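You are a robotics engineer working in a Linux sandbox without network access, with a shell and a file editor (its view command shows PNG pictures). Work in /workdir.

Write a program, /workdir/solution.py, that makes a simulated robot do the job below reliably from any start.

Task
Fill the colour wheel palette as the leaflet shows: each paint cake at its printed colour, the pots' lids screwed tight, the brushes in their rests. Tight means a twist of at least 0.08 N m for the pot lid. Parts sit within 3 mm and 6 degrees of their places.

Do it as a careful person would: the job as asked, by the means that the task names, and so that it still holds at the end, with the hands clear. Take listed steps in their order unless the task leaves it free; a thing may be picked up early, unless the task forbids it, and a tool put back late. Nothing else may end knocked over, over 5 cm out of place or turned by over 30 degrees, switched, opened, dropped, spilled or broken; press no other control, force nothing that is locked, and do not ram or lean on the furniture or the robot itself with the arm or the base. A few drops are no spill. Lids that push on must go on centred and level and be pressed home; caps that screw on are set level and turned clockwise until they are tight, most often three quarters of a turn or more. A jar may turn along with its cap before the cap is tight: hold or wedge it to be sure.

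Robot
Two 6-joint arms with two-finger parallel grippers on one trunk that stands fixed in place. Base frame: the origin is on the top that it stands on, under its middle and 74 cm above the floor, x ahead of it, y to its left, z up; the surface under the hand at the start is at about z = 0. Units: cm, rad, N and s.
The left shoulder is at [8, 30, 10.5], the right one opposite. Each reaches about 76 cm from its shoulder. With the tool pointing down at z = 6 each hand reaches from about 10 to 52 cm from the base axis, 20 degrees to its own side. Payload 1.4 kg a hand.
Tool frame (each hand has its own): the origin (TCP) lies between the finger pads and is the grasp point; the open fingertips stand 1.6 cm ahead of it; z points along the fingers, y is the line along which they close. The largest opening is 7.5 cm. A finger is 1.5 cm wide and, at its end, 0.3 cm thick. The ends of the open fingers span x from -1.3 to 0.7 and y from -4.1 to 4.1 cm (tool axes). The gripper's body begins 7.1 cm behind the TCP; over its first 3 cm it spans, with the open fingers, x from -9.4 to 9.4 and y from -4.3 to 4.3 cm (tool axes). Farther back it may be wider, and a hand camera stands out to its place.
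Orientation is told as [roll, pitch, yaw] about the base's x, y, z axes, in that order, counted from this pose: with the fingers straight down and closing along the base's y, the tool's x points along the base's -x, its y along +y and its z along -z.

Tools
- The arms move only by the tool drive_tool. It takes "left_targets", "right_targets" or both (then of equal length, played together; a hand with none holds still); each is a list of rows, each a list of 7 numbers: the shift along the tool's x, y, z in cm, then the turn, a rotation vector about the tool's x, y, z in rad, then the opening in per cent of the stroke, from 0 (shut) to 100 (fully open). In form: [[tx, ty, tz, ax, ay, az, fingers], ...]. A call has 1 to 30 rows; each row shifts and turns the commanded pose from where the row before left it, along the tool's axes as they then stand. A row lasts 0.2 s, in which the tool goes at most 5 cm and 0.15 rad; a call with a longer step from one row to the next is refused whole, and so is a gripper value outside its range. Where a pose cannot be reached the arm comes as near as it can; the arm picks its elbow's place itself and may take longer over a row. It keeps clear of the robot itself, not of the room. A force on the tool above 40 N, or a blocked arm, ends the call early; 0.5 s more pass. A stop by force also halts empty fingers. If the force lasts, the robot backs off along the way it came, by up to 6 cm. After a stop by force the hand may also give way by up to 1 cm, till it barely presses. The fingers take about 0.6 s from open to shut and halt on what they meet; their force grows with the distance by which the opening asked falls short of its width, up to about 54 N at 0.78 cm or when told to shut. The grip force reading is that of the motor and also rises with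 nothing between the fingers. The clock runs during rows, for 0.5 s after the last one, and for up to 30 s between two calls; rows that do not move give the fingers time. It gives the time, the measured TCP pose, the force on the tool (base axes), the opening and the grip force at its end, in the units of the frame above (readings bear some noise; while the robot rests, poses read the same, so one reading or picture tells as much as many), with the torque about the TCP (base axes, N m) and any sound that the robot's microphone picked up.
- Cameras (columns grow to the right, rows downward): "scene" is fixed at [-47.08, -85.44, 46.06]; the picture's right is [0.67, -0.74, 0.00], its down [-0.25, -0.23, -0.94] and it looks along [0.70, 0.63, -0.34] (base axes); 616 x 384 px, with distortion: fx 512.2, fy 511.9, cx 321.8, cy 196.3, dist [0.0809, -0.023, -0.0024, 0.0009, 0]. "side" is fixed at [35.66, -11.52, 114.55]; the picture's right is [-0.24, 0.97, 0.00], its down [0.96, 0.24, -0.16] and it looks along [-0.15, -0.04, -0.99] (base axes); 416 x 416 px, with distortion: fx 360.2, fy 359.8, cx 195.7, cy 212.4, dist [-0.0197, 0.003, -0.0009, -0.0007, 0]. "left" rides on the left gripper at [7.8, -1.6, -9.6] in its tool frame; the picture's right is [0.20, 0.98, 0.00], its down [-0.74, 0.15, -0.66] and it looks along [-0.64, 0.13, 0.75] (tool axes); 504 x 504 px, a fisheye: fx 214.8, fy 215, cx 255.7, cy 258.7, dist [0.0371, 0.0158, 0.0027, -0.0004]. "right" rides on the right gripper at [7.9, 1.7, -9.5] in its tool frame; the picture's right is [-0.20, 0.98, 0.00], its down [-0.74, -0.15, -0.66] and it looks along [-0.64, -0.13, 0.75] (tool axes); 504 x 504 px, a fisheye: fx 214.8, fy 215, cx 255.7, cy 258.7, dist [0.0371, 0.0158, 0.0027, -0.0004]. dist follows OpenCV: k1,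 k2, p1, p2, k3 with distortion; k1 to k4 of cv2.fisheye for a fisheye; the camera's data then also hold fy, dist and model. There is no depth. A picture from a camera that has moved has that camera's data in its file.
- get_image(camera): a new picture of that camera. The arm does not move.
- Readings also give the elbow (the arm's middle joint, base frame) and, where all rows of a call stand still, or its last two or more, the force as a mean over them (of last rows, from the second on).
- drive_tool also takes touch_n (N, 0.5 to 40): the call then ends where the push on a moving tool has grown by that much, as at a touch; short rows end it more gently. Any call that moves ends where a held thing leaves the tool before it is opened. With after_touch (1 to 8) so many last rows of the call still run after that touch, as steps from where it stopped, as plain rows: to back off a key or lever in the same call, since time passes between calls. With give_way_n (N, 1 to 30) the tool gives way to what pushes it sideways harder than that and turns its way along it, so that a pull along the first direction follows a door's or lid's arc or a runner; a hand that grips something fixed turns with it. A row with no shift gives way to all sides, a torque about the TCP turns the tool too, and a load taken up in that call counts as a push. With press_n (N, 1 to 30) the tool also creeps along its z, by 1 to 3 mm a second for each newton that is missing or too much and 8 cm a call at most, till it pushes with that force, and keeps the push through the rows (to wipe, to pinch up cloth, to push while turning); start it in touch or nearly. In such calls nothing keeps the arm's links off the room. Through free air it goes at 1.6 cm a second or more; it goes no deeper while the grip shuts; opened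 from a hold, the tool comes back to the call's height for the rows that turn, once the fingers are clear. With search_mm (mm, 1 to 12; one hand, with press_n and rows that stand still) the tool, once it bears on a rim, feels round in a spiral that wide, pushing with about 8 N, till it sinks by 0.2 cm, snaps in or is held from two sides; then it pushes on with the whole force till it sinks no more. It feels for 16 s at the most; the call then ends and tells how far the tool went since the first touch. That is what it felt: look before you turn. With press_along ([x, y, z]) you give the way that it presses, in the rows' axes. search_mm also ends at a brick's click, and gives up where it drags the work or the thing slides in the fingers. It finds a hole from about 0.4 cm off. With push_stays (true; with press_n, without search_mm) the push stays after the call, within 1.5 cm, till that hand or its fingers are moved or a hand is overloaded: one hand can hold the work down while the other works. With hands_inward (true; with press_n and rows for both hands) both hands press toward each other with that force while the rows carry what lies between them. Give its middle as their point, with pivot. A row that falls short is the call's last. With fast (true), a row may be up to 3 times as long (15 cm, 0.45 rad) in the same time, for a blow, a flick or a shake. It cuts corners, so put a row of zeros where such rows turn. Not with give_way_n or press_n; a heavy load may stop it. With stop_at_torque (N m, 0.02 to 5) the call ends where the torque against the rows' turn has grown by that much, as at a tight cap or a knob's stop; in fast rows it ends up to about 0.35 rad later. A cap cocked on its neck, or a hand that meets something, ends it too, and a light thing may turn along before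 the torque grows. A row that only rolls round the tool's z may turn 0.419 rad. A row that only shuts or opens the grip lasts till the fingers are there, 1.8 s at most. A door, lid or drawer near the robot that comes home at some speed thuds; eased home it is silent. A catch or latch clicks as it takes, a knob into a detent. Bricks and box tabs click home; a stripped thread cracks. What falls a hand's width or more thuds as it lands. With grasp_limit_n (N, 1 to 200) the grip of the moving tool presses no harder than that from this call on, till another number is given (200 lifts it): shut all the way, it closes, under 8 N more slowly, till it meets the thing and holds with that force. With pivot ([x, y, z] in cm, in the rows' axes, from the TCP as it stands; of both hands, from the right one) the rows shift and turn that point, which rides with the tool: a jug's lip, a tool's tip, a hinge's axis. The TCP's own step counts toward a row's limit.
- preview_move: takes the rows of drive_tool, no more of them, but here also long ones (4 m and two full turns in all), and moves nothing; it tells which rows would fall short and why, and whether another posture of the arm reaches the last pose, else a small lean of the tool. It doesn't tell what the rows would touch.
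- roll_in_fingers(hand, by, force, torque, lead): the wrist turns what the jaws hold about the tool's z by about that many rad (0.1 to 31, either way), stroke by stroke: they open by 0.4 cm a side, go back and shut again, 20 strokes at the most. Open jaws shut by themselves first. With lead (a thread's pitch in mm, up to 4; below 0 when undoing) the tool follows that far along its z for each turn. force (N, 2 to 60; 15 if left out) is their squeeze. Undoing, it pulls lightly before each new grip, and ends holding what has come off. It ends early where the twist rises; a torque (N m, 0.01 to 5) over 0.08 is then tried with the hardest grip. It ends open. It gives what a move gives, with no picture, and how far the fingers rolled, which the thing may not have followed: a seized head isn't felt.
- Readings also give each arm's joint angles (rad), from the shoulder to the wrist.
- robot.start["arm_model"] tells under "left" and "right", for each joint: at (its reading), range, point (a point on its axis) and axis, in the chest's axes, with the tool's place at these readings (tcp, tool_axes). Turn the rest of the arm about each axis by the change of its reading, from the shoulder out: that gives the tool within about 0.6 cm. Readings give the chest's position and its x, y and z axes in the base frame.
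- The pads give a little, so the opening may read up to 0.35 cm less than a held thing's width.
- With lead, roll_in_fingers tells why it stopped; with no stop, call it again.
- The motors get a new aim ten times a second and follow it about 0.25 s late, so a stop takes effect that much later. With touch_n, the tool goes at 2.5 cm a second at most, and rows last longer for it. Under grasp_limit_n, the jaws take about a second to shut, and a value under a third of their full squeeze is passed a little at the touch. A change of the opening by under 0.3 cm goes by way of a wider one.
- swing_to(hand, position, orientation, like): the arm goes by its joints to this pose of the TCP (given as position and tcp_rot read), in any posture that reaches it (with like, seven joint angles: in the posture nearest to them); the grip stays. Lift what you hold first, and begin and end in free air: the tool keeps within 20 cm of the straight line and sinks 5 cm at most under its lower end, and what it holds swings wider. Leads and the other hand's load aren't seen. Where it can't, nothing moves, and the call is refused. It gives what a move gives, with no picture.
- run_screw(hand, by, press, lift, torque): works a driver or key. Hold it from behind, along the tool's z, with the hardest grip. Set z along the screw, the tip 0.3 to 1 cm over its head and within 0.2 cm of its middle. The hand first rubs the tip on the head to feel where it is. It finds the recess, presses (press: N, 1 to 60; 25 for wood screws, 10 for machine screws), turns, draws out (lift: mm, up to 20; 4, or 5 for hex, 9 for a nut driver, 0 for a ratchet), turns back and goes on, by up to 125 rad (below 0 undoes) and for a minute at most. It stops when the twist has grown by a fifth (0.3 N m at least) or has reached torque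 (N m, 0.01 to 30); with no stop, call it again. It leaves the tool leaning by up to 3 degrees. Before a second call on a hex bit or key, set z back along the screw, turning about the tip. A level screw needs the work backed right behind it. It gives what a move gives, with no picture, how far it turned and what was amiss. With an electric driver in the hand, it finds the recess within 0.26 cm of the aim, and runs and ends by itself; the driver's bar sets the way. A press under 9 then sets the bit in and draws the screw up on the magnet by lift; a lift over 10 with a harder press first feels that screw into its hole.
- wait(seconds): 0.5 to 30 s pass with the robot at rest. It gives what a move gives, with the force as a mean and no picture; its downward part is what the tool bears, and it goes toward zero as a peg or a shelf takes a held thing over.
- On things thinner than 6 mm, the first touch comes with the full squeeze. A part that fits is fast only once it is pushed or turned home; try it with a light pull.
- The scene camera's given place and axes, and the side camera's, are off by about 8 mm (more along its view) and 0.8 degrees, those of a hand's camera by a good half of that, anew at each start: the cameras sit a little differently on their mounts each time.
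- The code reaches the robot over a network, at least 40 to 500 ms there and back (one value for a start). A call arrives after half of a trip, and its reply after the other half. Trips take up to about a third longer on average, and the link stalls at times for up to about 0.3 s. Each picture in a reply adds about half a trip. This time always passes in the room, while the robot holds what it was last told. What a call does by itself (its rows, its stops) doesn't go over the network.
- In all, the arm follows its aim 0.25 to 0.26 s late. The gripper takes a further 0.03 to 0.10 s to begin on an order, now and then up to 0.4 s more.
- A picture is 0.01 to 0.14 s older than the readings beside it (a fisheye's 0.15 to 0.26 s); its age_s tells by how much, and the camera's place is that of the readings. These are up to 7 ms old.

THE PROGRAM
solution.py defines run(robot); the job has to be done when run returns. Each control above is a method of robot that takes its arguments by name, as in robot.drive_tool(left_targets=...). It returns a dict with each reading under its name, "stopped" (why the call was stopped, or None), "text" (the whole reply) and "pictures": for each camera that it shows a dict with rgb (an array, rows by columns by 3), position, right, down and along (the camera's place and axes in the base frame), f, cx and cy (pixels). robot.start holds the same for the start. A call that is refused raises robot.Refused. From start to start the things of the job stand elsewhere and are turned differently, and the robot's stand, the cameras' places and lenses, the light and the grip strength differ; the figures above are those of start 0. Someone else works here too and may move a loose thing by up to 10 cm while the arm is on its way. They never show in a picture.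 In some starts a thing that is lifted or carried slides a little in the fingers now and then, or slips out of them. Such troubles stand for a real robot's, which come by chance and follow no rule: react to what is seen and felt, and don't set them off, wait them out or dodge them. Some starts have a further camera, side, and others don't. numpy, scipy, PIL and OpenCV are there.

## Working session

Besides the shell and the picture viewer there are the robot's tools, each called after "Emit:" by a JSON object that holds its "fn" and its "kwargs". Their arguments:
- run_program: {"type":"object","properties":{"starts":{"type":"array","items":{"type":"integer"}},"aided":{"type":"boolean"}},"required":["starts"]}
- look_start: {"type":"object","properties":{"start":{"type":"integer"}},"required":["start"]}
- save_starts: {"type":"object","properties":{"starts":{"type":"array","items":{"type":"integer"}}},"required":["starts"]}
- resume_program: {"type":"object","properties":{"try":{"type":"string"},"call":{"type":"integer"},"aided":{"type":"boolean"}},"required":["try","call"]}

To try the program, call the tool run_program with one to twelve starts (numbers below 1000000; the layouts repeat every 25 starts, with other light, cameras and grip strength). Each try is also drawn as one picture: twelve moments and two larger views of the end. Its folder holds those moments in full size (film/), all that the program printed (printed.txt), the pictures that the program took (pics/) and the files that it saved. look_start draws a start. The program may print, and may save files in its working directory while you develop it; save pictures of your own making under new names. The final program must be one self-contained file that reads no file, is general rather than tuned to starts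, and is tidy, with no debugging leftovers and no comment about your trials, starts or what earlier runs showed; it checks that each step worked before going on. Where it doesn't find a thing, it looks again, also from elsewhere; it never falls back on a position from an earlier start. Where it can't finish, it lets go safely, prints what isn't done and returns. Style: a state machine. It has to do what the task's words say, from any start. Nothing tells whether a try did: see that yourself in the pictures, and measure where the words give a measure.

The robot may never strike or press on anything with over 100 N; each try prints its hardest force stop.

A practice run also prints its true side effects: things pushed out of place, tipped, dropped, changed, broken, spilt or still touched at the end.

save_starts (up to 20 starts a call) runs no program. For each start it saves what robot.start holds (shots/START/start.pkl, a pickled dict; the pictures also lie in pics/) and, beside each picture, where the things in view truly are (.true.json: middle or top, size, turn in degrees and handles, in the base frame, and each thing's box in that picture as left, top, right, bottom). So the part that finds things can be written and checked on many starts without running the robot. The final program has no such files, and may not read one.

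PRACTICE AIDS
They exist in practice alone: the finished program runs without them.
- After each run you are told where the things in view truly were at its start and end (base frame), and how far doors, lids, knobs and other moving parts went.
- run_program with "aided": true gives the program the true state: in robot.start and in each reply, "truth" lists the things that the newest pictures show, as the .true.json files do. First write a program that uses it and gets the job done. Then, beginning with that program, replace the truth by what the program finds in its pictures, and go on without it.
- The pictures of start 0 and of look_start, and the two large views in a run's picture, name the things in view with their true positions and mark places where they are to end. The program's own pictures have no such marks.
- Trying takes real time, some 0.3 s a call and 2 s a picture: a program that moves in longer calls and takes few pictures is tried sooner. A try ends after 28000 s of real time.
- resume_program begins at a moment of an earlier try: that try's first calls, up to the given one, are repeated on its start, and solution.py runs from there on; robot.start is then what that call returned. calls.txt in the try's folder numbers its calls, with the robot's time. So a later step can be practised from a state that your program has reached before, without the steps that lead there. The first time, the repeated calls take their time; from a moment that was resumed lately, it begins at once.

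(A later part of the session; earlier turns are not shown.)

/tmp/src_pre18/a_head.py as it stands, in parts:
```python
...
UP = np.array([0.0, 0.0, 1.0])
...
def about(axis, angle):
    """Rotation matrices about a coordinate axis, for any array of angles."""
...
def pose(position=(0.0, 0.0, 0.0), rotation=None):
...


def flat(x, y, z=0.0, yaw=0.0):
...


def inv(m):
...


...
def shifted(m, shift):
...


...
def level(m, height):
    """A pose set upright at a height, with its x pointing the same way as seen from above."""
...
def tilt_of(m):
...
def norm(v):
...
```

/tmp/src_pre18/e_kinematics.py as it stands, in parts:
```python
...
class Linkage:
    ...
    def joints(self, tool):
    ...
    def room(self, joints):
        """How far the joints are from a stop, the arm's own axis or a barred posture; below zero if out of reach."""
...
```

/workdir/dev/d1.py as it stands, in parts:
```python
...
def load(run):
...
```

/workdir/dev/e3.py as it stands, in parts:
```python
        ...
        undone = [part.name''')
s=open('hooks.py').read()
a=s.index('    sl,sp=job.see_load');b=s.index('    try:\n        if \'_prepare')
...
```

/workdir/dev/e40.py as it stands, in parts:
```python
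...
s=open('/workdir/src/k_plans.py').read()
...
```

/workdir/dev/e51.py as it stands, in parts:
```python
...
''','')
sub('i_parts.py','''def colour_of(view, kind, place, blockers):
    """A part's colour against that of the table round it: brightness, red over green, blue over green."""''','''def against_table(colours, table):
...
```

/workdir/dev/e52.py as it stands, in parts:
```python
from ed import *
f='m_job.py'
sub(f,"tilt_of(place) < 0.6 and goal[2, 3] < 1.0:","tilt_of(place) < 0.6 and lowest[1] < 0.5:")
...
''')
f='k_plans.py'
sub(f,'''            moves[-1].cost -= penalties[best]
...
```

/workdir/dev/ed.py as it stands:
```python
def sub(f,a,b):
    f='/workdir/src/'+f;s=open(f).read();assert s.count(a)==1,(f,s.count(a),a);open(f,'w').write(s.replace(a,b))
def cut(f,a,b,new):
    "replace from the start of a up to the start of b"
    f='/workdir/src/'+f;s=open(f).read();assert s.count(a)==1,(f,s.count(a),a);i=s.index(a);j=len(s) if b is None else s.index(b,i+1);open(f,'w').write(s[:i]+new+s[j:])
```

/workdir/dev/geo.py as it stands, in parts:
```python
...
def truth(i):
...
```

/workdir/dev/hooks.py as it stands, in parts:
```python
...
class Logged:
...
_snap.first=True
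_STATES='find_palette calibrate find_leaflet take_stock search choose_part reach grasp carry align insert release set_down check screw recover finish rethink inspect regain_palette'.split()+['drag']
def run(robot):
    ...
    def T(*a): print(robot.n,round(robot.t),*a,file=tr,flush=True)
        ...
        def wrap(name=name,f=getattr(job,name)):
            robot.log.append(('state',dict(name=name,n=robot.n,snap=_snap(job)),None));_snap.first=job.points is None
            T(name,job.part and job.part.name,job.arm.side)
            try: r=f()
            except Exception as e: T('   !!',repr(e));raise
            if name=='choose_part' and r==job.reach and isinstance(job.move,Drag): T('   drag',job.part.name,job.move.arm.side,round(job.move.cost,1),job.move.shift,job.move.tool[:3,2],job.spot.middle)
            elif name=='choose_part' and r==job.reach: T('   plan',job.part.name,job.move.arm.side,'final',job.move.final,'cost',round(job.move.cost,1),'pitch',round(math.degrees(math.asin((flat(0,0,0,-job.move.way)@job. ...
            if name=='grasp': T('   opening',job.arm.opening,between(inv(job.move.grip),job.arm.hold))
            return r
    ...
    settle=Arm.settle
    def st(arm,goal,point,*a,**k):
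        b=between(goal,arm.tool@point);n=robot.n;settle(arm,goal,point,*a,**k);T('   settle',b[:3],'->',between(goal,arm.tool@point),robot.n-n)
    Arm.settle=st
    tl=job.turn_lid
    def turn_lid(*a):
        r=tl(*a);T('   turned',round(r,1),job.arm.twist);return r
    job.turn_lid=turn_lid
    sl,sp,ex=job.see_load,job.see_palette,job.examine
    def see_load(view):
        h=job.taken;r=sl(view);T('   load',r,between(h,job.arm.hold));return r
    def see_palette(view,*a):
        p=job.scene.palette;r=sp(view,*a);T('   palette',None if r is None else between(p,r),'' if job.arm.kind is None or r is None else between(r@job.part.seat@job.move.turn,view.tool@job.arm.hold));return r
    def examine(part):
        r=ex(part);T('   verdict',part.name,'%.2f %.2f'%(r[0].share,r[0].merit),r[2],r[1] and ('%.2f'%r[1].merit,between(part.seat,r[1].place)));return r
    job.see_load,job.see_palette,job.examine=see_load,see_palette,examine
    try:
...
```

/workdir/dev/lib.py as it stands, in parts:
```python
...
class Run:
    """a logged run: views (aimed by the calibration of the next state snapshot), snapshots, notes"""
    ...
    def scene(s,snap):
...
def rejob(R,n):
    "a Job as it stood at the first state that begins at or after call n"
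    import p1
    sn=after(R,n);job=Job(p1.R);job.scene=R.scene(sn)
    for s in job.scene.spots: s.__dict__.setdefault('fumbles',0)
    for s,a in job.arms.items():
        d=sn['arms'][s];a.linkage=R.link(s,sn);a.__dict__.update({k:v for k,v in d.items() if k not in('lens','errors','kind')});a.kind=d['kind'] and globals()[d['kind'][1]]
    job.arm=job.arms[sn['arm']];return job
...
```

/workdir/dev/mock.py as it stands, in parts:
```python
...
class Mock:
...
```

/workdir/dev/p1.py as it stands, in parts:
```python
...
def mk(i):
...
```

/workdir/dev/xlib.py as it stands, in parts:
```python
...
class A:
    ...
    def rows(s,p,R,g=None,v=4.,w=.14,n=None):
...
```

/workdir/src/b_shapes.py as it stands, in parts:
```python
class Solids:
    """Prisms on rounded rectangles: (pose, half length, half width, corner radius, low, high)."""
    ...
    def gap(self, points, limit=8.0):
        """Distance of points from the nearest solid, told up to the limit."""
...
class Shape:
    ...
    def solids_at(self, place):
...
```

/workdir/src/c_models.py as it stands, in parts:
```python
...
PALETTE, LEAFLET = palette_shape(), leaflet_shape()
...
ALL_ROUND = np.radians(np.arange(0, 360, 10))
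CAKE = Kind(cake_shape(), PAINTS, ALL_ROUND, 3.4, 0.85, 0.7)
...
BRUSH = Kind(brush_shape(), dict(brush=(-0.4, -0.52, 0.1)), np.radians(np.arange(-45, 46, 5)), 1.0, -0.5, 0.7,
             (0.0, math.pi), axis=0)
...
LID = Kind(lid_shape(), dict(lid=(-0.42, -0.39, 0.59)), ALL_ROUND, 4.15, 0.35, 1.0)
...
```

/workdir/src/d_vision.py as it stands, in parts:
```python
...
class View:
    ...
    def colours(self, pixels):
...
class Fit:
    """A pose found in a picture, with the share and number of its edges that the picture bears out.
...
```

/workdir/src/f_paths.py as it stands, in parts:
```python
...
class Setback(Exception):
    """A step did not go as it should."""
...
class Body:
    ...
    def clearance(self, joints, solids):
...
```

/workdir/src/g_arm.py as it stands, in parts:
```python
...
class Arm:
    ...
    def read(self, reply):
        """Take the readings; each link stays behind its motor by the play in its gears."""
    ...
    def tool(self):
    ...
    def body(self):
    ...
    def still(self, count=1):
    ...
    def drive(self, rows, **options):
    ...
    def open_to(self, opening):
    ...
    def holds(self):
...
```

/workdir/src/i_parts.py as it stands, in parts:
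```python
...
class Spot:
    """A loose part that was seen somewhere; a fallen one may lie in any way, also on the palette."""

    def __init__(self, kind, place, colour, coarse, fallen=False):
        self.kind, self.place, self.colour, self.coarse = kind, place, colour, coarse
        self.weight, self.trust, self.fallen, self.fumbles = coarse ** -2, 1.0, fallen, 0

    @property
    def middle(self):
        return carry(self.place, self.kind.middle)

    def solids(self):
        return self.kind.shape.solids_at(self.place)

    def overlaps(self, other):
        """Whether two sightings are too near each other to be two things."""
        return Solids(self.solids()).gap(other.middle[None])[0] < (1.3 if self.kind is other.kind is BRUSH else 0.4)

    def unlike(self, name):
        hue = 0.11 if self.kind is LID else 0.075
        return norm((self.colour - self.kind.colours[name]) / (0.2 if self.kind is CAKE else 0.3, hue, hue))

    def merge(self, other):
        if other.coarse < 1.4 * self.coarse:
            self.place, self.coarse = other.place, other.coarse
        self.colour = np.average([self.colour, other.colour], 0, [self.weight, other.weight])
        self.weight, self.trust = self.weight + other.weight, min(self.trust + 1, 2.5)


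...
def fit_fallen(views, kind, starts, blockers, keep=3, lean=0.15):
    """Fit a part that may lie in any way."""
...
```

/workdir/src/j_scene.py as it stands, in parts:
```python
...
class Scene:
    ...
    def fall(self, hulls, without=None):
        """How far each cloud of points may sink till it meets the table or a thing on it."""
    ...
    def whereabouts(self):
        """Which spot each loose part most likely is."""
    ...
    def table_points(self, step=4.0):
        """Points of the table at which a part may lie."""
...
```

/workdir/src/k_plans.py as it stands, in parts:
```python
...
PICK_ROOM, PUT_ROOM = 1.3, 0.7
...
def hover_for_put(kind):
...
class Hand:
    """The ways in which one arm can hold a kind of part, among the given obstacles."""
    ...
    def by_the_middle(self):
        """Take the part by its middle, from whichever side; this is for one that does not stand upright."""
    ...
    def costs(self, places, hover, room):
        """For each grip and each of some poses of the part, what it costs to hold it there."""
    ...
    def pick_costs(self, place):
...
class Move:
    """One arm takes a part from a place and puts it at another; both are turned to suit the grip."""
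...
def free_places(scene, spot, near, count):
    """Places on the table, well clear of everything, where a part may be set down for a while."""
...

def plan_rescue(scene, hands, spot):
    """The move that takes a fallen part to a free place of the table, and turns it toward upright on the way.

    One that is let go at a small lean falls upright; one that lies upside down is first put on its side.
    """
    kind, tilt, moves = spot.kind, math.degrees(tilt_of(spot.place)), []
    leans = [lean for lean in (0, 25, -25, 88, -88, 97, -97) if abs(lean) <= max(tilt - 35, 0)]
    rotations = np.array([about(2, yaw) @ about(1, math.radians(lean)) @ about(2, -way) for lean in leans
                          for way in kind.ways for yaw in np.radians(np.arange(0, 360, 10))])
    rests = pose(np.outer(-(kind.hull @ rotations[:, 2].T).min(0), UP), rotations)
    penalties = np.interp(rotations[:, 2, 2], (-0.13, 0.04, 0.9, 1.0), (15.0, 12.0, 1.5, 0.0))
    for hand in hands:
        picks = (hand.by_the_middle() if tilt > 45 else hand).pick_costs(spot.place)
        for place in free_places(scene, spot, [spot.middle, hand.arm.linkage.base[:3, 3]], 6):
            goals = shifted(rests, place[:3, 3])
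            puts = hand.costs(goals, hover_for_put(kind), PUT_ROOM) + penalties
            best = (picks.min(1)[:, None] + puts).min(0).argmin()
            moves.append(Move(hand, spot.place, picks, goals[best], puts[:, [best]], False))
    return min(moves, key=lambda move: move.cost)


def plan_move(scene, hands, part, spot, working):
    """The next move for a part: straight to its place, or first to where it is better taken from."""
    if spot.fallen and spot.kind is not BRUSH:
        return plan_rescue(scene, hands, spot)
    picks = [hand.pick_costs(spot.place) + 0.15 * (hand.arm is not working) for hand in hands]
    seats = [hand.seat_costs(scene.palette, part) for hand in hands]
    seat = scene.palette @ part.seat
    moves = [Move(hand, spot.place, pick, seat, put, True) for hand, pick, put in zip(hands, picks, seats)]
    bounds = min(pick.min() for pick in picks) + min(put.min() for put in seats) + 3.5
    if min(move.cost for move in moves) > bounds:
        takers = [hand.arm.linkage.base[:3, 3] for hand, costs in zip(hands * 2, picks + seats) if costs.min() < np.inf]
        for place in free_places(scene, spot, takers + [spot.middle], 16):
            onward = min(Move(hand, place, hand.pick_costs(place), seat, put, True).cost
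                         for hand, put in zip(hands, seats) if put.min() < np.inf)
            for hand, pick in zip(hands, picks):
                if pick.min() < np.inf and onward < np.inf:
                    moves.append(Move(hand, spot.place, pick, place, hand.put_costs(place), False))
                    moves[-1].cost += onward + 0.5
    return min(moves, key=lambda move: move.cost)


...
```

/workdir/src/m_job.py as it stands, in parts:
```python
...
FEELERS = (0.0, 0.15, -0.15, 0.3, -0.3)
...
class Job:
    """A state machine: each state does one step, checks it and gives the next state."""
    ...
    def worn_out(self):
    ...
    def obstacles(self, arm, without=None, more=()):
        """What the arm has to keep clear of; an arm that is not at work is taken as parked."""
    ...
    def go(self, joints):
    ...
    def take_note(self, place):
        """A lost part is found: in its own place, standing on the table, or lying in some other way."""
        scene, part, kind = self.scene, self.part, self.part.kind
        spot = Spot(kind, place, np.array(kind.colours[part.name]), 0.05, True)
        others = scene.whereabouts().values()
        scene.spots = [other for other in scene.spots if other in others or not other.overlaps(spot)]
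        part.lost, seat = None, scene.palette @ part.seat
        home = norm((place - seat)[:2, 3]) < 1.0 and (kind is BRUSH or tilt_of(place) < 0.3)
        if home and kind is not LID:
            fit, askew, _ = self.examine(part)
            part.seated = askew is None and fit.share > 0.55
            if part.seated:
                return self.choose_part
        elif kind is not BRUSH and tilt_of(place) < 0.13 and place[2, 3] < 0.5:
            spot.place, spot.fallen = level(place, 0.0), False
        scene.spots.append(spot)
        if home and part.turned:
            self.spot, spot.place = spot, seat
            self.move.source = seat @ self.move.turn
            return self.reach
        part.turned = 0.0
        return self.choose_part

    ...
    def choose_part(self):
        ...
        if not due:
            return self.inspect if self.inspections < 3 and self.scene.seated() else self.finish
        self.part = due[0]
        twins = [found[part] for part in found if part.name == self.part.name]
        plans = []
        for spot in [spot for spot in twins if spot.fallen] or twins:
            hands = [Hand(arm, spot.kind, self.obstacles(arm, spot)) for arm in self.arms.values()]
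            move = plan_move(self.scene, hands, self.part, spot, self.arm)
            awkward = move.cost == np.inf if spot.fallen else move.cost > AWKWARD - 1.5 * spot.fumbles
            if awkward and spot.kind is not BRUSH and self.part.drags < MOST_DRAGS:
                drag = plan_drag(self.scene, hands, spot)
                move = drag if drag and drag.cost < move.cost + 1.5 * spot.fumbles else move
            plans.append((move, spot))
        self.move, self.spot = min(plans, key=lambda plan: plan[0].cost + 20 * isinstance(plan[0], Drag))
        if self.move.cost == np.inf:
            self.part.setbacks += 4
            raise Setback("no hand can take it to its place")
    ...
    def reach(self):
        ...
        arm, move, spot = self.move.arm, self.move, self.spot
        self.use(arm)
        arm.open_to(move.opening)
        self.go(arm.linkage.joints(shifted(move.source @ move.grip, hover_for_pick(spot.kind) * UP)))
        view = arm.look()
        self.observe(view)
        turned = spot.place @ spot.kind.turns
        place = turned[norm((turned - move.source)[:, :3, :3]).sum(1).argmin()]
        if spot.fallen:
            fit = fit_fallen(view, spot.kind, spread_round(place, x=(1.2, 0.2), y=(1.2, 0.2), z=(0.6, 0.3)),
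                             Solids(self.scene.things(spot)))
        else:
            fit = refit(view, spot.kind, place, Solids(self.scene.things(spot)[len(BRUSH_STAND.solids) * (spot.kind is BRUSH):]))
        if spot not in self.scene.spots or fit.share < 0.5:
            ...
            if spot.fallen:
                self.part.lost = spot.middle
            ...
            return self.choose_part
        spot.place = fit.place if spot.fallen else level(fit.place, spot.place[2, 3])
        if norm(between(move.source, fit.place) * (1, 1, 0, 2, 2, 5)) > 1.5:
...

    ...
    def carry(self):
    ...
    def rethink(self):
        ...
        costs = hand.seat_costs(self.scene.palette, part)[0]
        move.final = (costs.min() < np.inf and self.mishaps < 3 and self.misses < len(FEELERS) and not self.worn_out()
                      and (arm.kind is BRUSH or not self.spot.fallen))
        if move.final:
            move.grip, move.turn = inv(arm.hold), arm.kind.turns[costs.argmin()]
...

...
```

View /workdir/v/a.png

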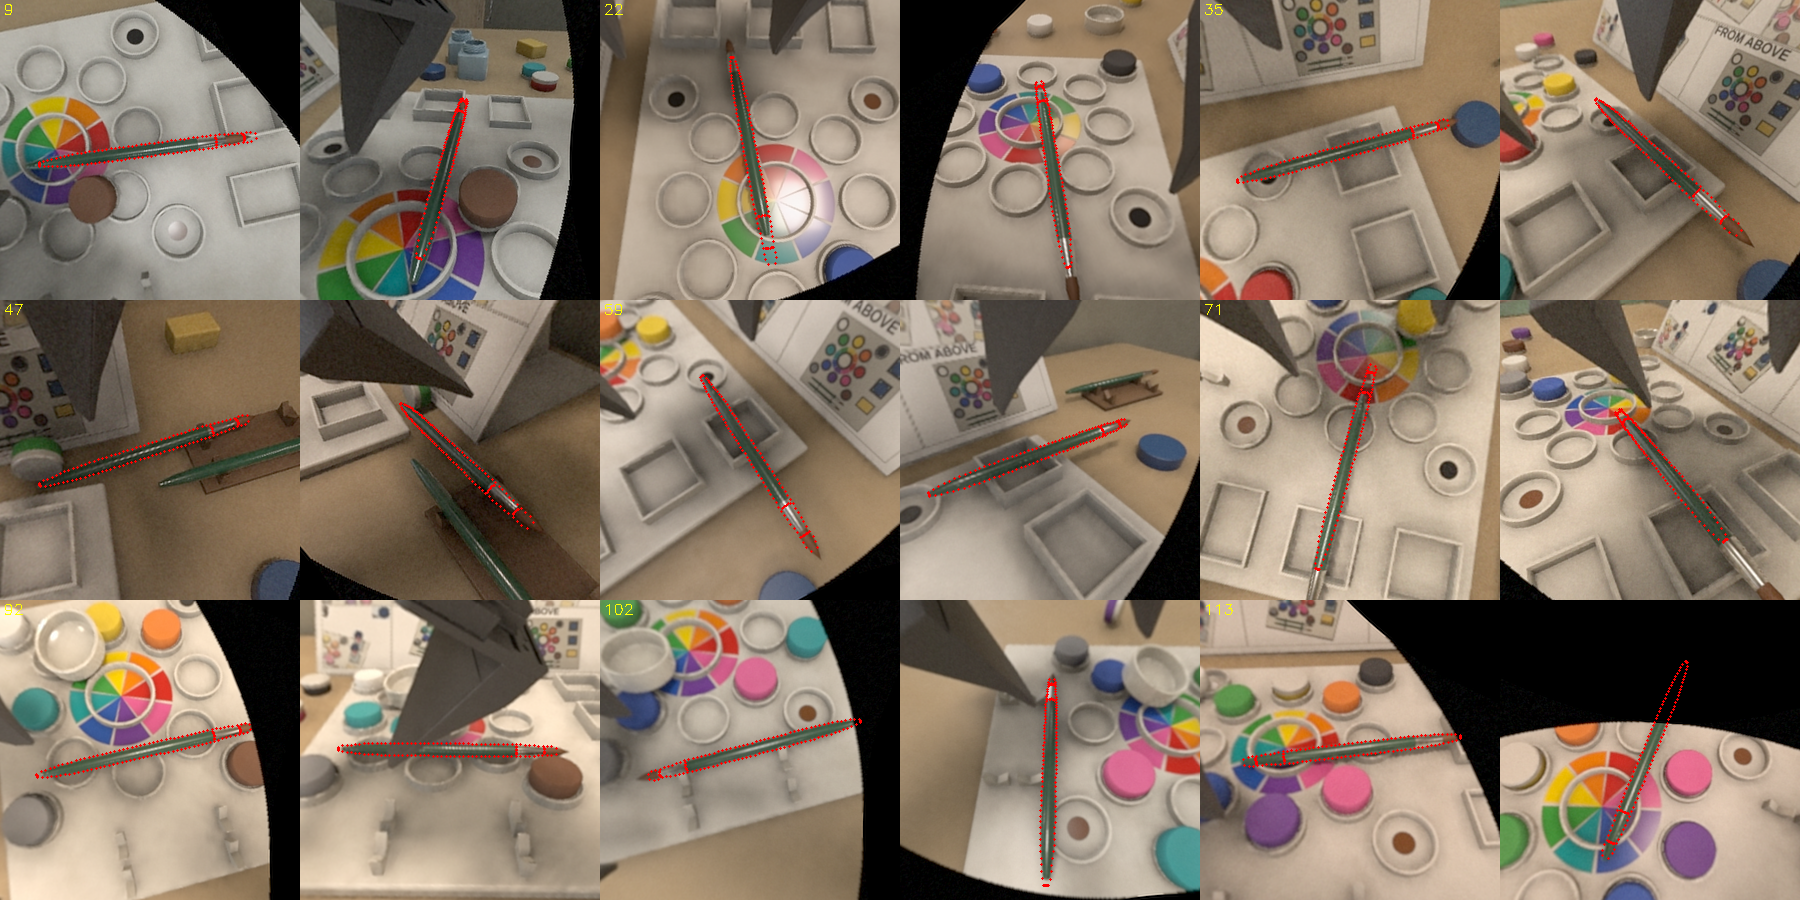

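```bash
cd /workdir/dev; cat > e53.py <<'E'
from ed import *
f='i_parts.py'
sub(f,'''    def solids(self):
        return self.kind.shape.solids_at(self.place)
''','''    @property
    def astray(self):
        """Whether it has to be set down level on the table before it is taken to its place."""
        return self.fallen and (self.kind is not BRUSH or self.place[2, 3] > BRUSH.floor + 0.1)

    def solids(self):
        return self.kind.shape.solids_at(self.place)
''')
f='k_plans.py'
cut(f,'def plan_rescue','def plan_move','''def plan_righting(scene, hands, spot):
    """The move that takes a toppled part to a free place of the table, and turns it toward upright on the way.

    One that is let go at a small lean falls upright; one that lies upside down is first put on its side.
    """
    kind, moves = spot.kind, []
    leans = [lean for lean in np.radians((0, 25, -25, 88, -88, 97, -97)) if abs(lean) < tilt_of(spot.place) - 0.6]
    rotations = np.array([about(2, yaw) @ about(1, lean) @ about(2, -way)
                          for lean in leans for way in kind.ways for yaw in ALL_ROUND])
    rests = pose(np.outer(-(kind.hull @ rotations[:, 2].T).min(0), UP), rotations)
    penalties = np.interp(rotations[:, 2, 2], (-0.13, 0.04, 0.9, 1.0), (15.0, 12.0, 1.5, 0.0))
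    for hand in hands:
        picks = hand.by_the_middle().pick_costs(spot.place)
        for place in free_places(scene, spot, [spot.middle, hand.arm.linkage.base[:3, 3]], 6):
            goals = shifted(rests, place[:3, 3])
            puts = hand.costs(goals, hover_for_put(kind), PUT_ROOM) + penalties
            best = (picks.min(1)[:, None] + puts).min(0).argmin()
            moves.append(Move(hand, spot.place, picks, goals[best], puts[:, [best]], False))
    return min(moves, key=lambda move: move.cost)


''')
sub(f,'''    if spot.fallen and spot.kind is not BRUSH:
        return plan_rescue(scene, hands, spot)
''','''    if spot.kind is not BRUSH and tilt_of(spot.place) > 0.8:
        return plan_righting(scene, hands, spot)
''')
sub(f,'''    moves = [Move(hand, spot.place, pick, seat, put, True) for hand, pick, put in zip(hands, picks, seats)]
''','''    moves = [Move(hand, spot.place, pick, seat, put + (np.inf if spot.astray else 0.0), True)
             for hand, pick, put in zip(hands, picks, seats)]
''')
f='m_job.py'
sub(f,'''        if spot.fallen:
            fit = fit_fallen(''','''        if spot.astray:
            fit = fit_fallen(''')
sub(f,"spot.place = fit.place if spot.fallen else","spot.place = fit.place if spot.astray else")
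sub(f,'''        move.final = (costs.min() < np.inf and self.mishaps < 3 and self.misses < len(FEELERS) and not self.worn_out()
                      and (arm.kind is BRUSH or not self.spot.fallen))
''','''        hopeful = self.mishaps < 3 and self.misses < len(FEELERS) and not self.worn_out()
        move.final = costs.min() < np.inf and hopeful and not self.spot.astray
''')
sub(f,'''        elif kind is not BRUSH and tilt_of(place) < 0.13 and place[2, 3] < 0.5:
            spot.place, spot.fallen = level(place, 0.0), False
''','''        elif place[2, 3] < kind.floor + 0.45 and (kind is BRUSH or tilt_of(place) < 0.13):
            spot.place, spot.fallen = level(place, kind.floor), kind is BRUSH
''')
sub(f,"awkward = move.cost == np.inf if spot.fallen else","awkward = move.cost == np.inf if spot.astray else")
E
python e53.py
cat > t52.py <<'E'
# righting plans for the toppled drops
from lib import *
import p1
from multiprocessing import Pool
D=pickle.load(open('drops.pkl','rb'));H=pickle.load(open('hunt.pkl','rb'));print(D[0].keys())
def one(k):
    d=D[k];S=sorted([s for j,s,t in H if j==k],key=lambda s:-s[-1][1])
    if not S or S[0][-1][1]<.6: return
    P=S[0][-1][2]
    if tilt_of(P)<.13 and P[2,3]<.45 or tilt_of(P)<.8 and k%3: return
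    R=Run(d['run'].split('/')[-1]);job=rejob(R,d['n']);part=next(p for p in job.scene.parts if p.name==d['name']);kind=part.kind
    for p in job.scene.parts: p.lost=None
    sp=Spot(kind,P,np.array(kind.colours[part.name]),.05,True);job.scene.spots.append(sp);o='%d %s %s'%(k,d['name'],P[:3,3].round())
    for _ in range(3):
        t=time.time();hands=[Hand(a,kind,job.obstacles(a,sp)) for a in job.arms.values()];m=plan_move(job.scene,hands,part,sp,job.arm)
        pit=lambda T:round(math.degrees(math.atan2(T[2,0],-T[2,2])))
        o+=' | %d>%d c%.1f %s p%d>%d %ds'%(math.degrees(tilt_of(sp.place)),math.degrees(tilt_of(m.goal)),m.cost,m.arm.side[0],pit(m.source@m.grip),pit(m.goal@m.grip),time.time()-t)
        if m.cost==np.inf or tilt_of(m.goal)<.6: break
        sp.place=m.goal
    print(o,flush=True)
if __name__=='__main__': Pool(2).map(one,range(len(D)),1)
E
python -c "
import pickle;d=pickle.load(open('drops.pkl','rb'))[0];print({k:v for k,v in d.items() if k not in('views','palette')})"; grep -n "drops.pkl','wb'" *.py
```

```text
{'run': '125', 'n': 70, 'name': 'pink', 'at': array([28.877, 17.025,  1.   ]), 'truth': (array([22.92792277, 19.5039077 ,  0.9       ]), 180)}
mkdrop.py:32:D=sum(Pool(2).map(one,runs,1),[]);pickle.dump(D,open('drops.pkl','wb'));print(len(D))
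```

```bash
cd /workdir/dev; ls -d ../runs/*start125*; sed -i "s/R=Run(d\['run'\].split('\/')\[-1\])/R=Run('018_start'+d['run'])/; s/;print(D\[0\].keys())//" t52.py; timeout 560 python t52.py
```

```text
../runs/018_start125multiprocessing.pool.RemoteTraceback: 
"""
Traceback (most recent call last):
  File "/workdir/dev/t52.py", line 11, in one
    R=Run('018_start'+d['run']);job=rejob(R,d['n']);part=next(p for p in job.scene.parts if p.name==d['name']);kind=part.kind
  File "/workdir/dev/lib.py", line 58, in __init__
    s.dir=glob.glob('/workdir/runs/'+name+'*')[0];s.L=L=pickle.load(open(s.dir+'/log.pkl','rb'))
                                                        ~~~~~~~~~~~^^^^^^^^^^^^^^^^^^^^^^^^^^^^^
EOFError: Ran out of input
"""

The above exception was the direct cause of the following exception:

Traceback (most recent call last):
  File "/workdir/dev/t52.py", line 21, in <module>
    if __name__=='__main__': Pool(2).map(one,range(len(D)),1)
                             ~~~~~~~~~~~^^^^^^^^^^^^^^^^^^^^^
EOFError: Ran out of input
```

```bash
cd /workdir/dev; cat mkdrop.py | head -22; cat p1.py | head -20; ls -la ../runs/018*/log.pkl | awk '{print $5,$9}'
```

```text
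from lib import *
from multiprocessing import Pool
def one(run):
    d='/workdir/runs/'+run;i=int(run[-3:])%25;P0=truepal(geo.truth(i));K={s:Linkage(s) for s in SIDES};N={s:Linkage(s) for s in SIDES}
    fs={int(f.split('/')[-1].split('_')[0]):f for f in glob.glob(d+'/pics/*.png') if '/000_' not in f}
    fs=dict(zip([int(l.split()[0]) for l in open(d+'/calls.txt') if 'get_image' in l],[fs[k] for k in sorted(fs)]))
    st={s:geo.load(d+'/pics/000_%s.png'%s) for s in SIDES}
    def view(n):
        p=geo.load(fs[n]);s=fs[n].split('_')[-1][:-4];C=pose(p['position'],np.array([p['right'],p['down'],p['along']]).T)
        v=View(p,s,K[s],N[s].joints(C@inv(N[s].lens)),7.5);v.file=fs[n];return v
    T=[l.split() for l in open(d+'/trace.txt')];n0=next(int(t[0]) for t in T if t[2]=='take_stock')
    S=[];pal=P0;G={s:[] for s in SIDES}
    for n in sorted(fs):
        if n>n0: break
        v=view(n)
        if not np.isfinite(v.joints).all(): continue
        f=follow_palette(v,pal)
        if f: S.append(Sighting(v,f.place));_,pal=calibrate(K,S,pal,[]);G[v.side].append(v)
    for s in SIDES:
        for v in G[s]: v.aim(K[s])
        K[s].lens=find_lens(G[s],K[s].lens)
    _,pal=explain(K,S,pal,[]);out=[]
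from lib import *
from multiprocessing import Pool
import sys
class R:
    start=pickle.load(open('/workdir/shots/0/start.pkl','rb'))
DET={r[0].split('start')[1]:r for r in pickle.load(open('det.pkl','rb'))[::-1]}
def mk(i):
    job=Job(R);sc=job.scene;tr=geo.truth(i)
    for t in tr:
        n=t['name'].split()[0];P=flat(*t['centre'][:2],0,math.radians(t['yaw']))
        if n=='colour': sc.palette=P;sc.leaflet=behind_palette(P)@flat(0,3.5)
        else:
            k,n={'mixing':(DISH,'dish'),'water':(POT,'pot')}.get(n,(CAKE,n));sc.spots.append(Spot(k,P,np.array(k.colours[n]),.1))
    if str(i) in DET:
        _,parts,pal,leaf,stand=DET[str(i)];T=sc.palette@inv(pal);sc.leaflet=sc.leaflet if leaf is None else T@leaf;sc.stand=None if stand is None else T@stand
        for n,P in parts:
            k=dict(brush=BRUSH,sponge=SPONGE,lid=LID).get(n)
            if k: sc.spots.append(Spot(k,T@P,np.array(k.colours[n]),.1))
    return job
def one(i):
458851 ../runs/018_start125/log.pkl
2710442 ../runs/018_start127/log.pkl
655758 ../runs/018_start128/log.pkl
721213 ../runs/018_start134/log.pkl
2497586 ../runs/018_start136/log.pkl
374568 ../runs/018_start140/log.pkl
524463 ../runs/018_start144/log.pkl
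917907 ../runs/018_start147/log.pkl
983395 ../runs/018_start148/log.pkl
```

```bash
cd /workdir/dev; python - <<'E'
s=open('t52.py').read()
a=s.index("    R=Run(");b=s.index("    sp=Spot(")
s=s[:a]+'''    job=p1.mk(int(d['run'])%25);sc=job.scene;part=next(p for p in sc.parts if p.name==d['name']);kind=part.kind;P=sc.palette@inv(d['palette'])@P;W=sc.whereabouts()
    for p in sc.parts[:sc.parts.index(part)+1]:
        if p in W: sc.spots.remove(W[p])
        p.seated=p is not part and norm(carry(sc.palette,p.seat[:3,3])-P[:3,3])>5
'''+s[b:]
open('t52.py','w').write(s)
E
timeout 560 python t52.py
```

```text
0 pink [22. 20.  2.] | 179>97 c17.3 r p-48>35 21s | 97>25 c3.7 l p-37>35 11s
1 red [ 21. -42.   3.] | 178>97 c17.2 r p-45>39 26s | 97>25 c2.4 r p25>-47 11s
11 lid [ 36. -45.   2.] | 178>88 c15.2 r p-49>44 14s | 88>25 c2.5 r p16>-47 8s
12 lid [ 36. -45.   2.] | 176>88 c15.0 r p-49>40 16s | 88>25 c2.5 r p16>-47 8s
23 pot [ 32. -50.   2.] | 89>25 c2.0 r p-33>31 8s
27 red [ 33. -20.   1.] | 2>0 c4.8 r p-18>-20 2s
30 blue [27. -8.  3.] | 90>25 c2.2 r p-47>19 12s
39 yellow [ 45. -10.   2.] | 0>0 c4.3 r p-11>-10 2s
40 green [ 50. -31.   2.] | 90>0 cinf r p90>0 10s
48 pot [ 29. -55.   2.] | 91>0 c1.7 r p-51>40 5s
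36 pot [ 24. -44.   5.] | 179>88 c13.2 r p44>-48 24s | 88>0 c1.5 l p40>-48 6s
51 orange [ 37. -11.   2.] | 4>0 c3.9 r p-13>-10 2s
54 teal [ 18. -47.   1.] | 0>0 c3.7 r p-10>-10 1s
60 pot [ 24. -52.   3.] | 91>0 c1.6 r p43>-48 9s
49 lid [ 38. -44.   2.] | 179>88 c15.0 r p-48>44 20s | 88>25 c2.7 r p16>-47 11s
61 lid [ 38. -44.   1.] | 176>97 c18.5 r p35>-51 24s | 97>0 cinf r p97>0 8s
63 yellow [42. -0.  2.] | 0>0 c4.3 r p-20>-20 1s
62 pink [39. 30.  2.] | 179>97 c17.1 l p-48>35 21s | 97>25 c2.7 r p-49>23 9s
68 black [44. 23.  2.] | 179>97 c16.9 l p-49>35 12s | 97>25 c2.6 r p-49>23 7s
75 yellow [39. -7.  2.] | 1>0 c4.1 r p-10>-10 1s
78 brown [ 28. -21.   3.] | 91>25 c3.1 r p27>-39 9s
81 sponge [ 28. -35.   1.] | 24>0 c4.0 r p4>-20 0s
73 lid [ 36. -38.   1.] | 179>97 c18.0 r p-45>39 17s | 97>25 c2.8 l p-49>23 9s
82 pot [ 53. -39.   4.] | 123>0 cinf r p124>0 13s
86 green [ 35. -61.   2.] | 179>88 c15.7 r p39>-52 15s | 88>0 cinf r p88>0 7s
84 pink [33. -1.  2.] | 179>97 c17.1 l p-48>35 20s | 97>25 c3.4 r p-37>35 11s
90 dish [ 35. -15.   4.] | 151>88 c14.0 r p12>-52 20s | 88>25 c1.9 l p-36>27 6s
93 lid [ 32. -34.   3.] | 179>0 cinf r p-179>0 22s
96 teal [ 33. -25.   1.] | 1>0 c4.2 r p-10>-10 2s
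97 purple [32.  3.  2.] | 90>25 c3.3 r p23>-43 8s
95 yellow [50. -4.  2.] | 124>0 cinf r p125>0 14s
108 purple [ 29. -13.   1.] | 1>0 c4.8 r p-21>-20 1s
109 brown [ 16. -28.   2.] | 91>25 c3.2 r p27>-39 9s
105 red [ 30. -40.   2.] | 178>97 c20.2 r p-40>43 23s | 97>25 c3.2 r p-37>35 10s
111 dish [39.  1.  3.] | 165>88 c13.2 r p-37>40 18s | 88>25 c1.9 r p20>-43 3s
```

```bash
cd /workdir/dev; cat > e54.py <<'E'
from ed import *
f='k_plans.py'
cut(f,'    kind, moves = spot.kind, []','def plan_move','''    kind, moves = spot.kind, []
    leans = [lean for lean in np.radians((0, 25, -25, 88, -88, 97, -97, 180)) if abs(lean) < tilt_of(spot.place) + 0.1]
    rotations = np.array([about(2, yaw) @ about(1, lean) @ about(2, -way)
                          for lean in leans for way in kind.ways for yaw in ALL_ROUND[::2]])
    rests = pose(np.outer(-(kind.hull @ rotations[:, 2].T).min(0), UP), rotations)
    penalties = np.interp(rotations[:, 2, 2], (-1.0, -0.13, 0.04, 0.9, 1.0), (30.0, 15.0, 12.0, 1.5, 0.0))
    for hand in hands:
        picks = hand.by_the_middle().pick_costs(spot.place)
        for place in free_places(scene, spot, [hand.arm.linkage.base[:3, 3], scene.palette[:3, 3]], 5):
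            goals = shifted(rests, place[:3, 3])
            puts = hand.costs(goals, hover_for_put(kind), PUT_ROOM)
            cramped = 12.0 - 0.5 * (puts < 6.0).sum(0)
            puts += penalties + np.maximum(cramped, 0.0) * (penalties > 10)
            best = (picks.min(1)[:, None] + puts).min(0).argmin()
            moves.append(Move(hand, spot.place, picks, goals[best], puts[:, [best]], False))
    return min(moves, key=lambda move: move.cost)


''')
E
python e54.py; sed -i 's/if tilt_of(P)<.13 and P\[2,3\]<.45 or tilt_of(P)<.8 and k%3: return/if tilt_of(P)<.8: return/' t52.py; timeout 560 python t52.py
```

```text
0 pink [22. 20.  2.] | 179>97 c18.3 l p36>-47 14s | 97>25 c2.3 l p29>-43 11s
1 red [ 21. -42.   3.] | 178>97 c19.9 r p33>-51 14s | 97>25 c2.4 r p25>-47 12s
11 lid [ 36. -45.   2.] | 178>88 c16.1 r p-49>44 10s | 88>25 c2.4 r p20>-43 5s
12 lid [ 36. -45.   2.] | 176>88 c15.8 r p-49>40 11s | 88>25 c2.3 r p-32>31 6s
23 pot [ 32. -50.   2.] | 89>25 c2.0 r p-33>31 5s
30 blue [27. -8.  3.] | 90>25 c2.2 r p-47>19 9s
36 pot [ 24. -44.   5.] | 179>88 c14.8 r p-52>40 11s | 88>25 c1.9 r p16>-47 8s
40 green [ 50. -31.   2.] | 90>88 c13.8 r p-30>-32 8s | 88>25 c2.3 l p20>-43 8s
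48 pot [ 29. -55.   2.] | 91>0 c1.7 r p-51>40 8s
60 pot [ 24. -52.   3.] | 91>0 c1.9 r p43>-48 8s
49 lid [ 38. -44.   2.] | 179>97 c16.4 r p-48>35 10s | 97>25 c2.5 r p-41>31 8s
61 lid [ 38. -44.   1.] | 176>97 c20.3 r p35>-51 9s | 97>25 c2.3 l p-41>31 8s
62 pink [39. 30.  2.] | 179>97 c19.0 l p-48>35 9s | 97>25 c2.5 l p-41>31 11s
68 black [44. 23.  2.] | 179>97 c16.9 l p-49>35 10s | 97>25 c2.4 l p33>-39 10s
73 lid [ 36. -38.   1.] | 179>97 c19.8 r p32>-51 11s | 97>25 c2.0 l p-45>27 8s
78 brown [ 28. -21.   3.] | 91>25 c3.1 r p-35>31 9s
82 pot [ 53. -39.   4.] | 123>0 cinf r p124>0 8s
84 pink [33. -1.  2.] | 179>97 c17.2 l p-48>35 11s | 97>25 c2.1 r p-45>27 10s
86 green [ 35. -61.   2.] | 179>97 c17.5 r p-48>35 12s | 97>25 c2.4 r p25>-47 10s
90 dish [ 35. -15.   4.] | 151>88 c14.6 r p12>-52 7s | 88>25 c1.9 r p20>-43 6s
93 lid [ 32. -34.   3.] | 179>0 cinf r p-179>0 11s
95 yellow [50. -4.  2.] | 124>0 cinf r p125>0 9s
97 purple [32.  3.  2.] | 90>25 c3.4 l p-39>27 6s
109 brown [ 16. -28.   2.] | 91>25 c3.1 r p23>-43 6s
111 dish [39.  1.  3.] | 165>88 c13.6 r p-41>36 8s | 88>25 c2.0 r p20>-43 6s
105 red [ 30. -40.   2.] | 178>97 c26.4 r p-40>43 12s | 97>25 c3.4 r p-41>31 9s
```

```bash
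cd /workdir/dev; cat > drops.py <<'E'


def _prepare(job):
    "dev only: do only some parts, or let parts fall on the way"
    tr=[t for t in job.robot.start.get('truth',[]) if 'palette' in t['name']]
    here=lambda c: tr and norm(np.subtract(tr[0]['centre'][:2],c))<.3
    P=job.scene.parts
    for c,names in _ONLY:
        if here(c):
            for p in P:
                if p.name not in names: p.setbacks=99
            if 'pot' not in names:
                for p in P: p.under=None
            job.inspections=9;return
    if not any(map(here,_DROP)): return
    rng=np.random.default_rng(int(abs(tr[0]['centre'][0]*10+tr[0]['centre'][1]*70))+_SEED);carry0=job.carry;job.inspections=9
    cakes=np.sort(rng.permutation(12)[:6]);fall={P[k] for k in cakes[3:]}|{P[rng.choice([12,13])],P[rng.choice([14,16])],P[18]}
    for p in P:
        if p not in fall and P.index(p) not in [*cakes,16]: p.setbacks=99
    def dropping():
        arm,part=job.arm,job.part;kind=arm.kind
        if part not in fall or not arm.holds(): return carry0()
        fall.remove(part);tilted=kind is not BRUSH and rng.random()<(.3 if kind is CAKE else .55)
        def drop():
            arm.open_to(arm.width+1.5);arm.drive(arm.still(2));arm.fingers=0.0;arm.drive(arm.still(2));arm.aim,arm.adrift=arm.joints,True
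            _T('   dropped',part.name,tilted,arm.tool[:3,3]);raise Setback('test drop')
        if not tilted:
            def dr(rows,**kw):
                del arm.drive;n=min(len(rows)-1,int(rng.uniform(5,22)));arm.drive(rows[:n]);drop()
            arm.drive=dr
            try: return carry0()
            finally: arm.__dict__.pop('drive',None)
        T0=arm.tool
        for _ in range(200):
            q=arm.linkage.joints(shifted(T0,(rng.normal(0,2),rng.normal(0,2),rng.uniform(2,5)))@pose(rotation=about(1,rng.choice([-1,1])*rng.uniform(.7,1.5))))
            if arm.linkage.room(q)>.1 and arm.body().clearance(q,job.obstacles(arm))>1.0: job.go(q);break
        drop()
    job.carry=dropping
E
python - <<'E'
s=open('hooks.py').read()
s=s.replace(".split()+['drag']",".split()+['drag','seek']")
s=s.replace("    sl,sp,ex=","""    cf,tn=job.confirm,job.take_note
    def confirm(s,v):
        a=s.score;r=cf(s,v);T('   suspect %.2f>%.2f tilt %d'%(a,s.score,math.degrees(tilt_of(s.place))),carry(s.place,job.part.kind.middle));return r
    def take_note(p):
        part=job.part;r=tn(p);m=carry(p,part.kind.middle)
        t=[t for n,kw,x in robot.log[-40:] if n=='get_image' for t in x.get('truth',[]) if t['name'].startswith(dict(dish='mixing',pot='water').get(part.name,part.name))]
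        t=t and min(t,key=lambda t:norm(np.array(t['centre'])-m))
        T('   found',part.name,m,'tilt %d'%math.degrees(tilt_of(p)),'seated' if part.seated else '',t and ('true',np.round(t['centre'],1),t.get('tilt')));return r
    job.confirm,job.take_note=confirm,take_note
    sl,sp,ex=""")
s=s.replace("r=tl(*a);T('   turned',round(r,1),job.arm.twist);return r","r=tl(*a);T('   turned',round(job.part.turned,1),job.arm.twist);return r")
s=s.replace("'pitch',round(math.degrees(math.asin((flat(0,0,0,-job.move.way)@job.move.grip)[0,2]))),job.spot.middle)","'pitch',round(math.degrees(math.asin((flat(0,0,0,-job.move.way)@job.move.grip)[0,2]))),job.spot.middle,'tilt %d>%d'%(math.degrees(tilt_of(job.move.source)),math.degrees(tilt_of(job.move.goal))) if job.spot.fallen else '')")
open('hooks.py','w').write(s)
s=open('lib.py').read()
s=s.replace("for s in job.scene.spots: s.__dict__.setdefault('fumbles',0)","for s in job.scene.spots: s.__dict__.setdefault('fumbles',0)\n    job.points=job.scene.table_points();job.missed=job.scene.palette[:3,3]")
open('lib.py','w').write(s)
E
cat > mock2.py <<'E'
# the hooks and the drops on the mock robot
from mock import *
import os
for f in('hooks.py','drops.py'): exec(compile(open('/workdir/dev/'+f).read(),f,'exec'),lib.__dict__)
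class FS:
    def __init__(s,p): s.place,s.score=p,.9
    def add(s,*a): pass
def two(i):
    j0=p1.mk(i);R=Mock();R.start=dict(R.start,truth=geo.truth(i));lib._ONLY=[];lib._SEED=0;lib._DROP=[j0.scene.palette[:2,3]];rng=np.random.default_rng(i)
    class J(Job):
        def __init__(s,r):
            Job.__init__(s,r);R.job=s;s.scene=j0.scene;s.looks=99;s.find_palette=s.take_stock
    class FH:
        table=1
        def __init__(s,view,kind,*a): s.view,s.kind=view,kind
        def suspects(s,near):
            k=s.kind;Rm=about(2,rng.uniform(0,6))@about(1,0 if k is BRUSH or R.job.part.setbacks>3 else rng.choice([0,0,.3,1.57,3.14]))
            on=Solids(PALETTE.solids_at(j0.scene.palette)).gap(near[None]*(1,1,0)+.5*UP)[0]<1
            return [FS(pose([*near[:2],1.9*on-(k.hull@Rm[2]).min()],Rm))]
    lib.Job=J;lib.Hunt=FH;lib.fit_fallen=lambda v,k,st,*a:Fit(st[len(st)//2],1,100,1);lib.fit_held=lambda v,k,h,w:(Fit(v.tool@h,1,100),False);lib.fit_seated=lambda v,k,p,*a:Fit(p,1,100,1)
    d0=R.drive_tool
    def dt(**kw):
        r=d0(**kw);s=R.job.arm.side
        if R.job.arm.kind is not None and R.job.arm.fingers>0 and R.job.arm.kind is not LID or sys._getframe(3).f_code.co_name=='drop': R.gone=True
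        if R.job.arm.kind is None: R.gone=False
        if getattr(R,'gone',0) and R.job.arm.fingers==0: r[s+'_opening']=0.
        return r
    R.drive_tool=dt
    os.makedirs('/tmp/m%d'%i,exist_ok=True);os.chdir('/tmp/m%d'%i);lib.run(R)
if __name__=='__main__': Pool(2).map(two,[int(a) for a in sys.argv[1:]],1)
E
timeout 570 python mock2.py 0 5 2>&1 | cut -c1-200 | tail -40
```

```text
teal: test drop
blue: test drop
black: test drop
dish: test drop
brush: test drop
lid: test drop
not done: pink, green, purple, grey, brown, white, sponge, brush, pot, lid
real 52 cpu 54 calls 447 pics 77
purple: test drop
black: test drop
white: test drop
sponge: test drop
pot: test drop
lid: test drop
not done: pink, orange, yellow, teal, grey, brown, dish, brush, brush, pot, lid
real 45 cpu 45 calls 390 pics 69
```

```bash
cd /workdir/dev; grep -E "dropped|found|plan.*tilt|!!" /tmp/m0/trace.txt | cut -c1-150 | head -40; cat ../build.sh; timeout 500 python mock.py 2 15 | cut -c1-250
```

```text
70 0    dropped teal False [ 24.55  -41.432  11.886]
70 0    !! Setback('test drop')
81 0    found teal [ 24.386 -41.528   1.359] tilt 17  ('true', array([ 22. , -45. ,   0.9]), 0)
81 0    plan teal right final False cost 4.0 pitch 10 [ 24.386 -41.528   1.359] tilt 17>0
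134 0    dropped blue False [18.963  4.041  7.729]
134 0    !! Setback('test drop')
145 0    found blue [19.023  4.104  0.9  ] tilt 0  ('true', array([14.9, 11.1,  0.9]), 0)
178 0    dropped black False [40.344  1.42   8.835]
178 0    !! Setback('test drop')
189 0    found black [40.221  1.153  0.9  ] tilt 0  ('true', array([37.4, 10. ,  0.9]), 0)
220 0    dropped dish True [48.705  6.119  9.35 ]
231 0    found dish [48.488  6.233  1.004] tilt 179  ('true', array([47.2,  4.7,  1. ]), 0)
231 0    plan dish left final False cost 14.9 pitch -48 [48.488  6.233  1.004] tilt 179>88
254 0    found dish [23.945  6.124  1.004] tilt 179  ('true', array([47.2,  4.7,  1. ]), 0)
254 0    plan dish left final False cost 14.9 pitch -48 [23.945  6.124  1.004] tilt 179>88
277 0    found dish [22.796  5.789  2.668] tilt 89  ('true', array([47.2,  4.7,  1. ]), 0)
277 0    plan dish left final False cost 2.0 pitch 64 [22.796  5.789  2.668] tilt 89>25
322 0    dropped brush False [ 38.864 -27.629   8.501]
322 0    !! Setback('test drop')
333 0    found brush [ 38.247 -27.655   2.254] tilt 0  []
333 0    plan brush right final False cost 9.5 pitch 20 [ 38.247 -27.655   2.254] tilt 10>0
347 0    plan brush left final True cost 3.9 pitch 20 [31.968  9.863  0.5  ] tilt 0>4
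399 0    dropped lid True [ 38.696 -41.599   9.077]
#!/bin/sh
cd /workdir; cat src/[a-z]_*.py > solution.py
[ "$1" = dev ] && cat dev/hooks.py >> solution.py
python -c "import ast;ast.parse(open('/workdir/solution.py').read())"; wc -l solution.py
2 cpu 277 sim 1339 calls 524 pics 220 purple: no clear way for the arm | purple: no clear way for the arm | purple: no clear way for the arm | purple: no clear way for the arm | brush: it is nowhere to be found | brush: it is nowhere to be found | br
```

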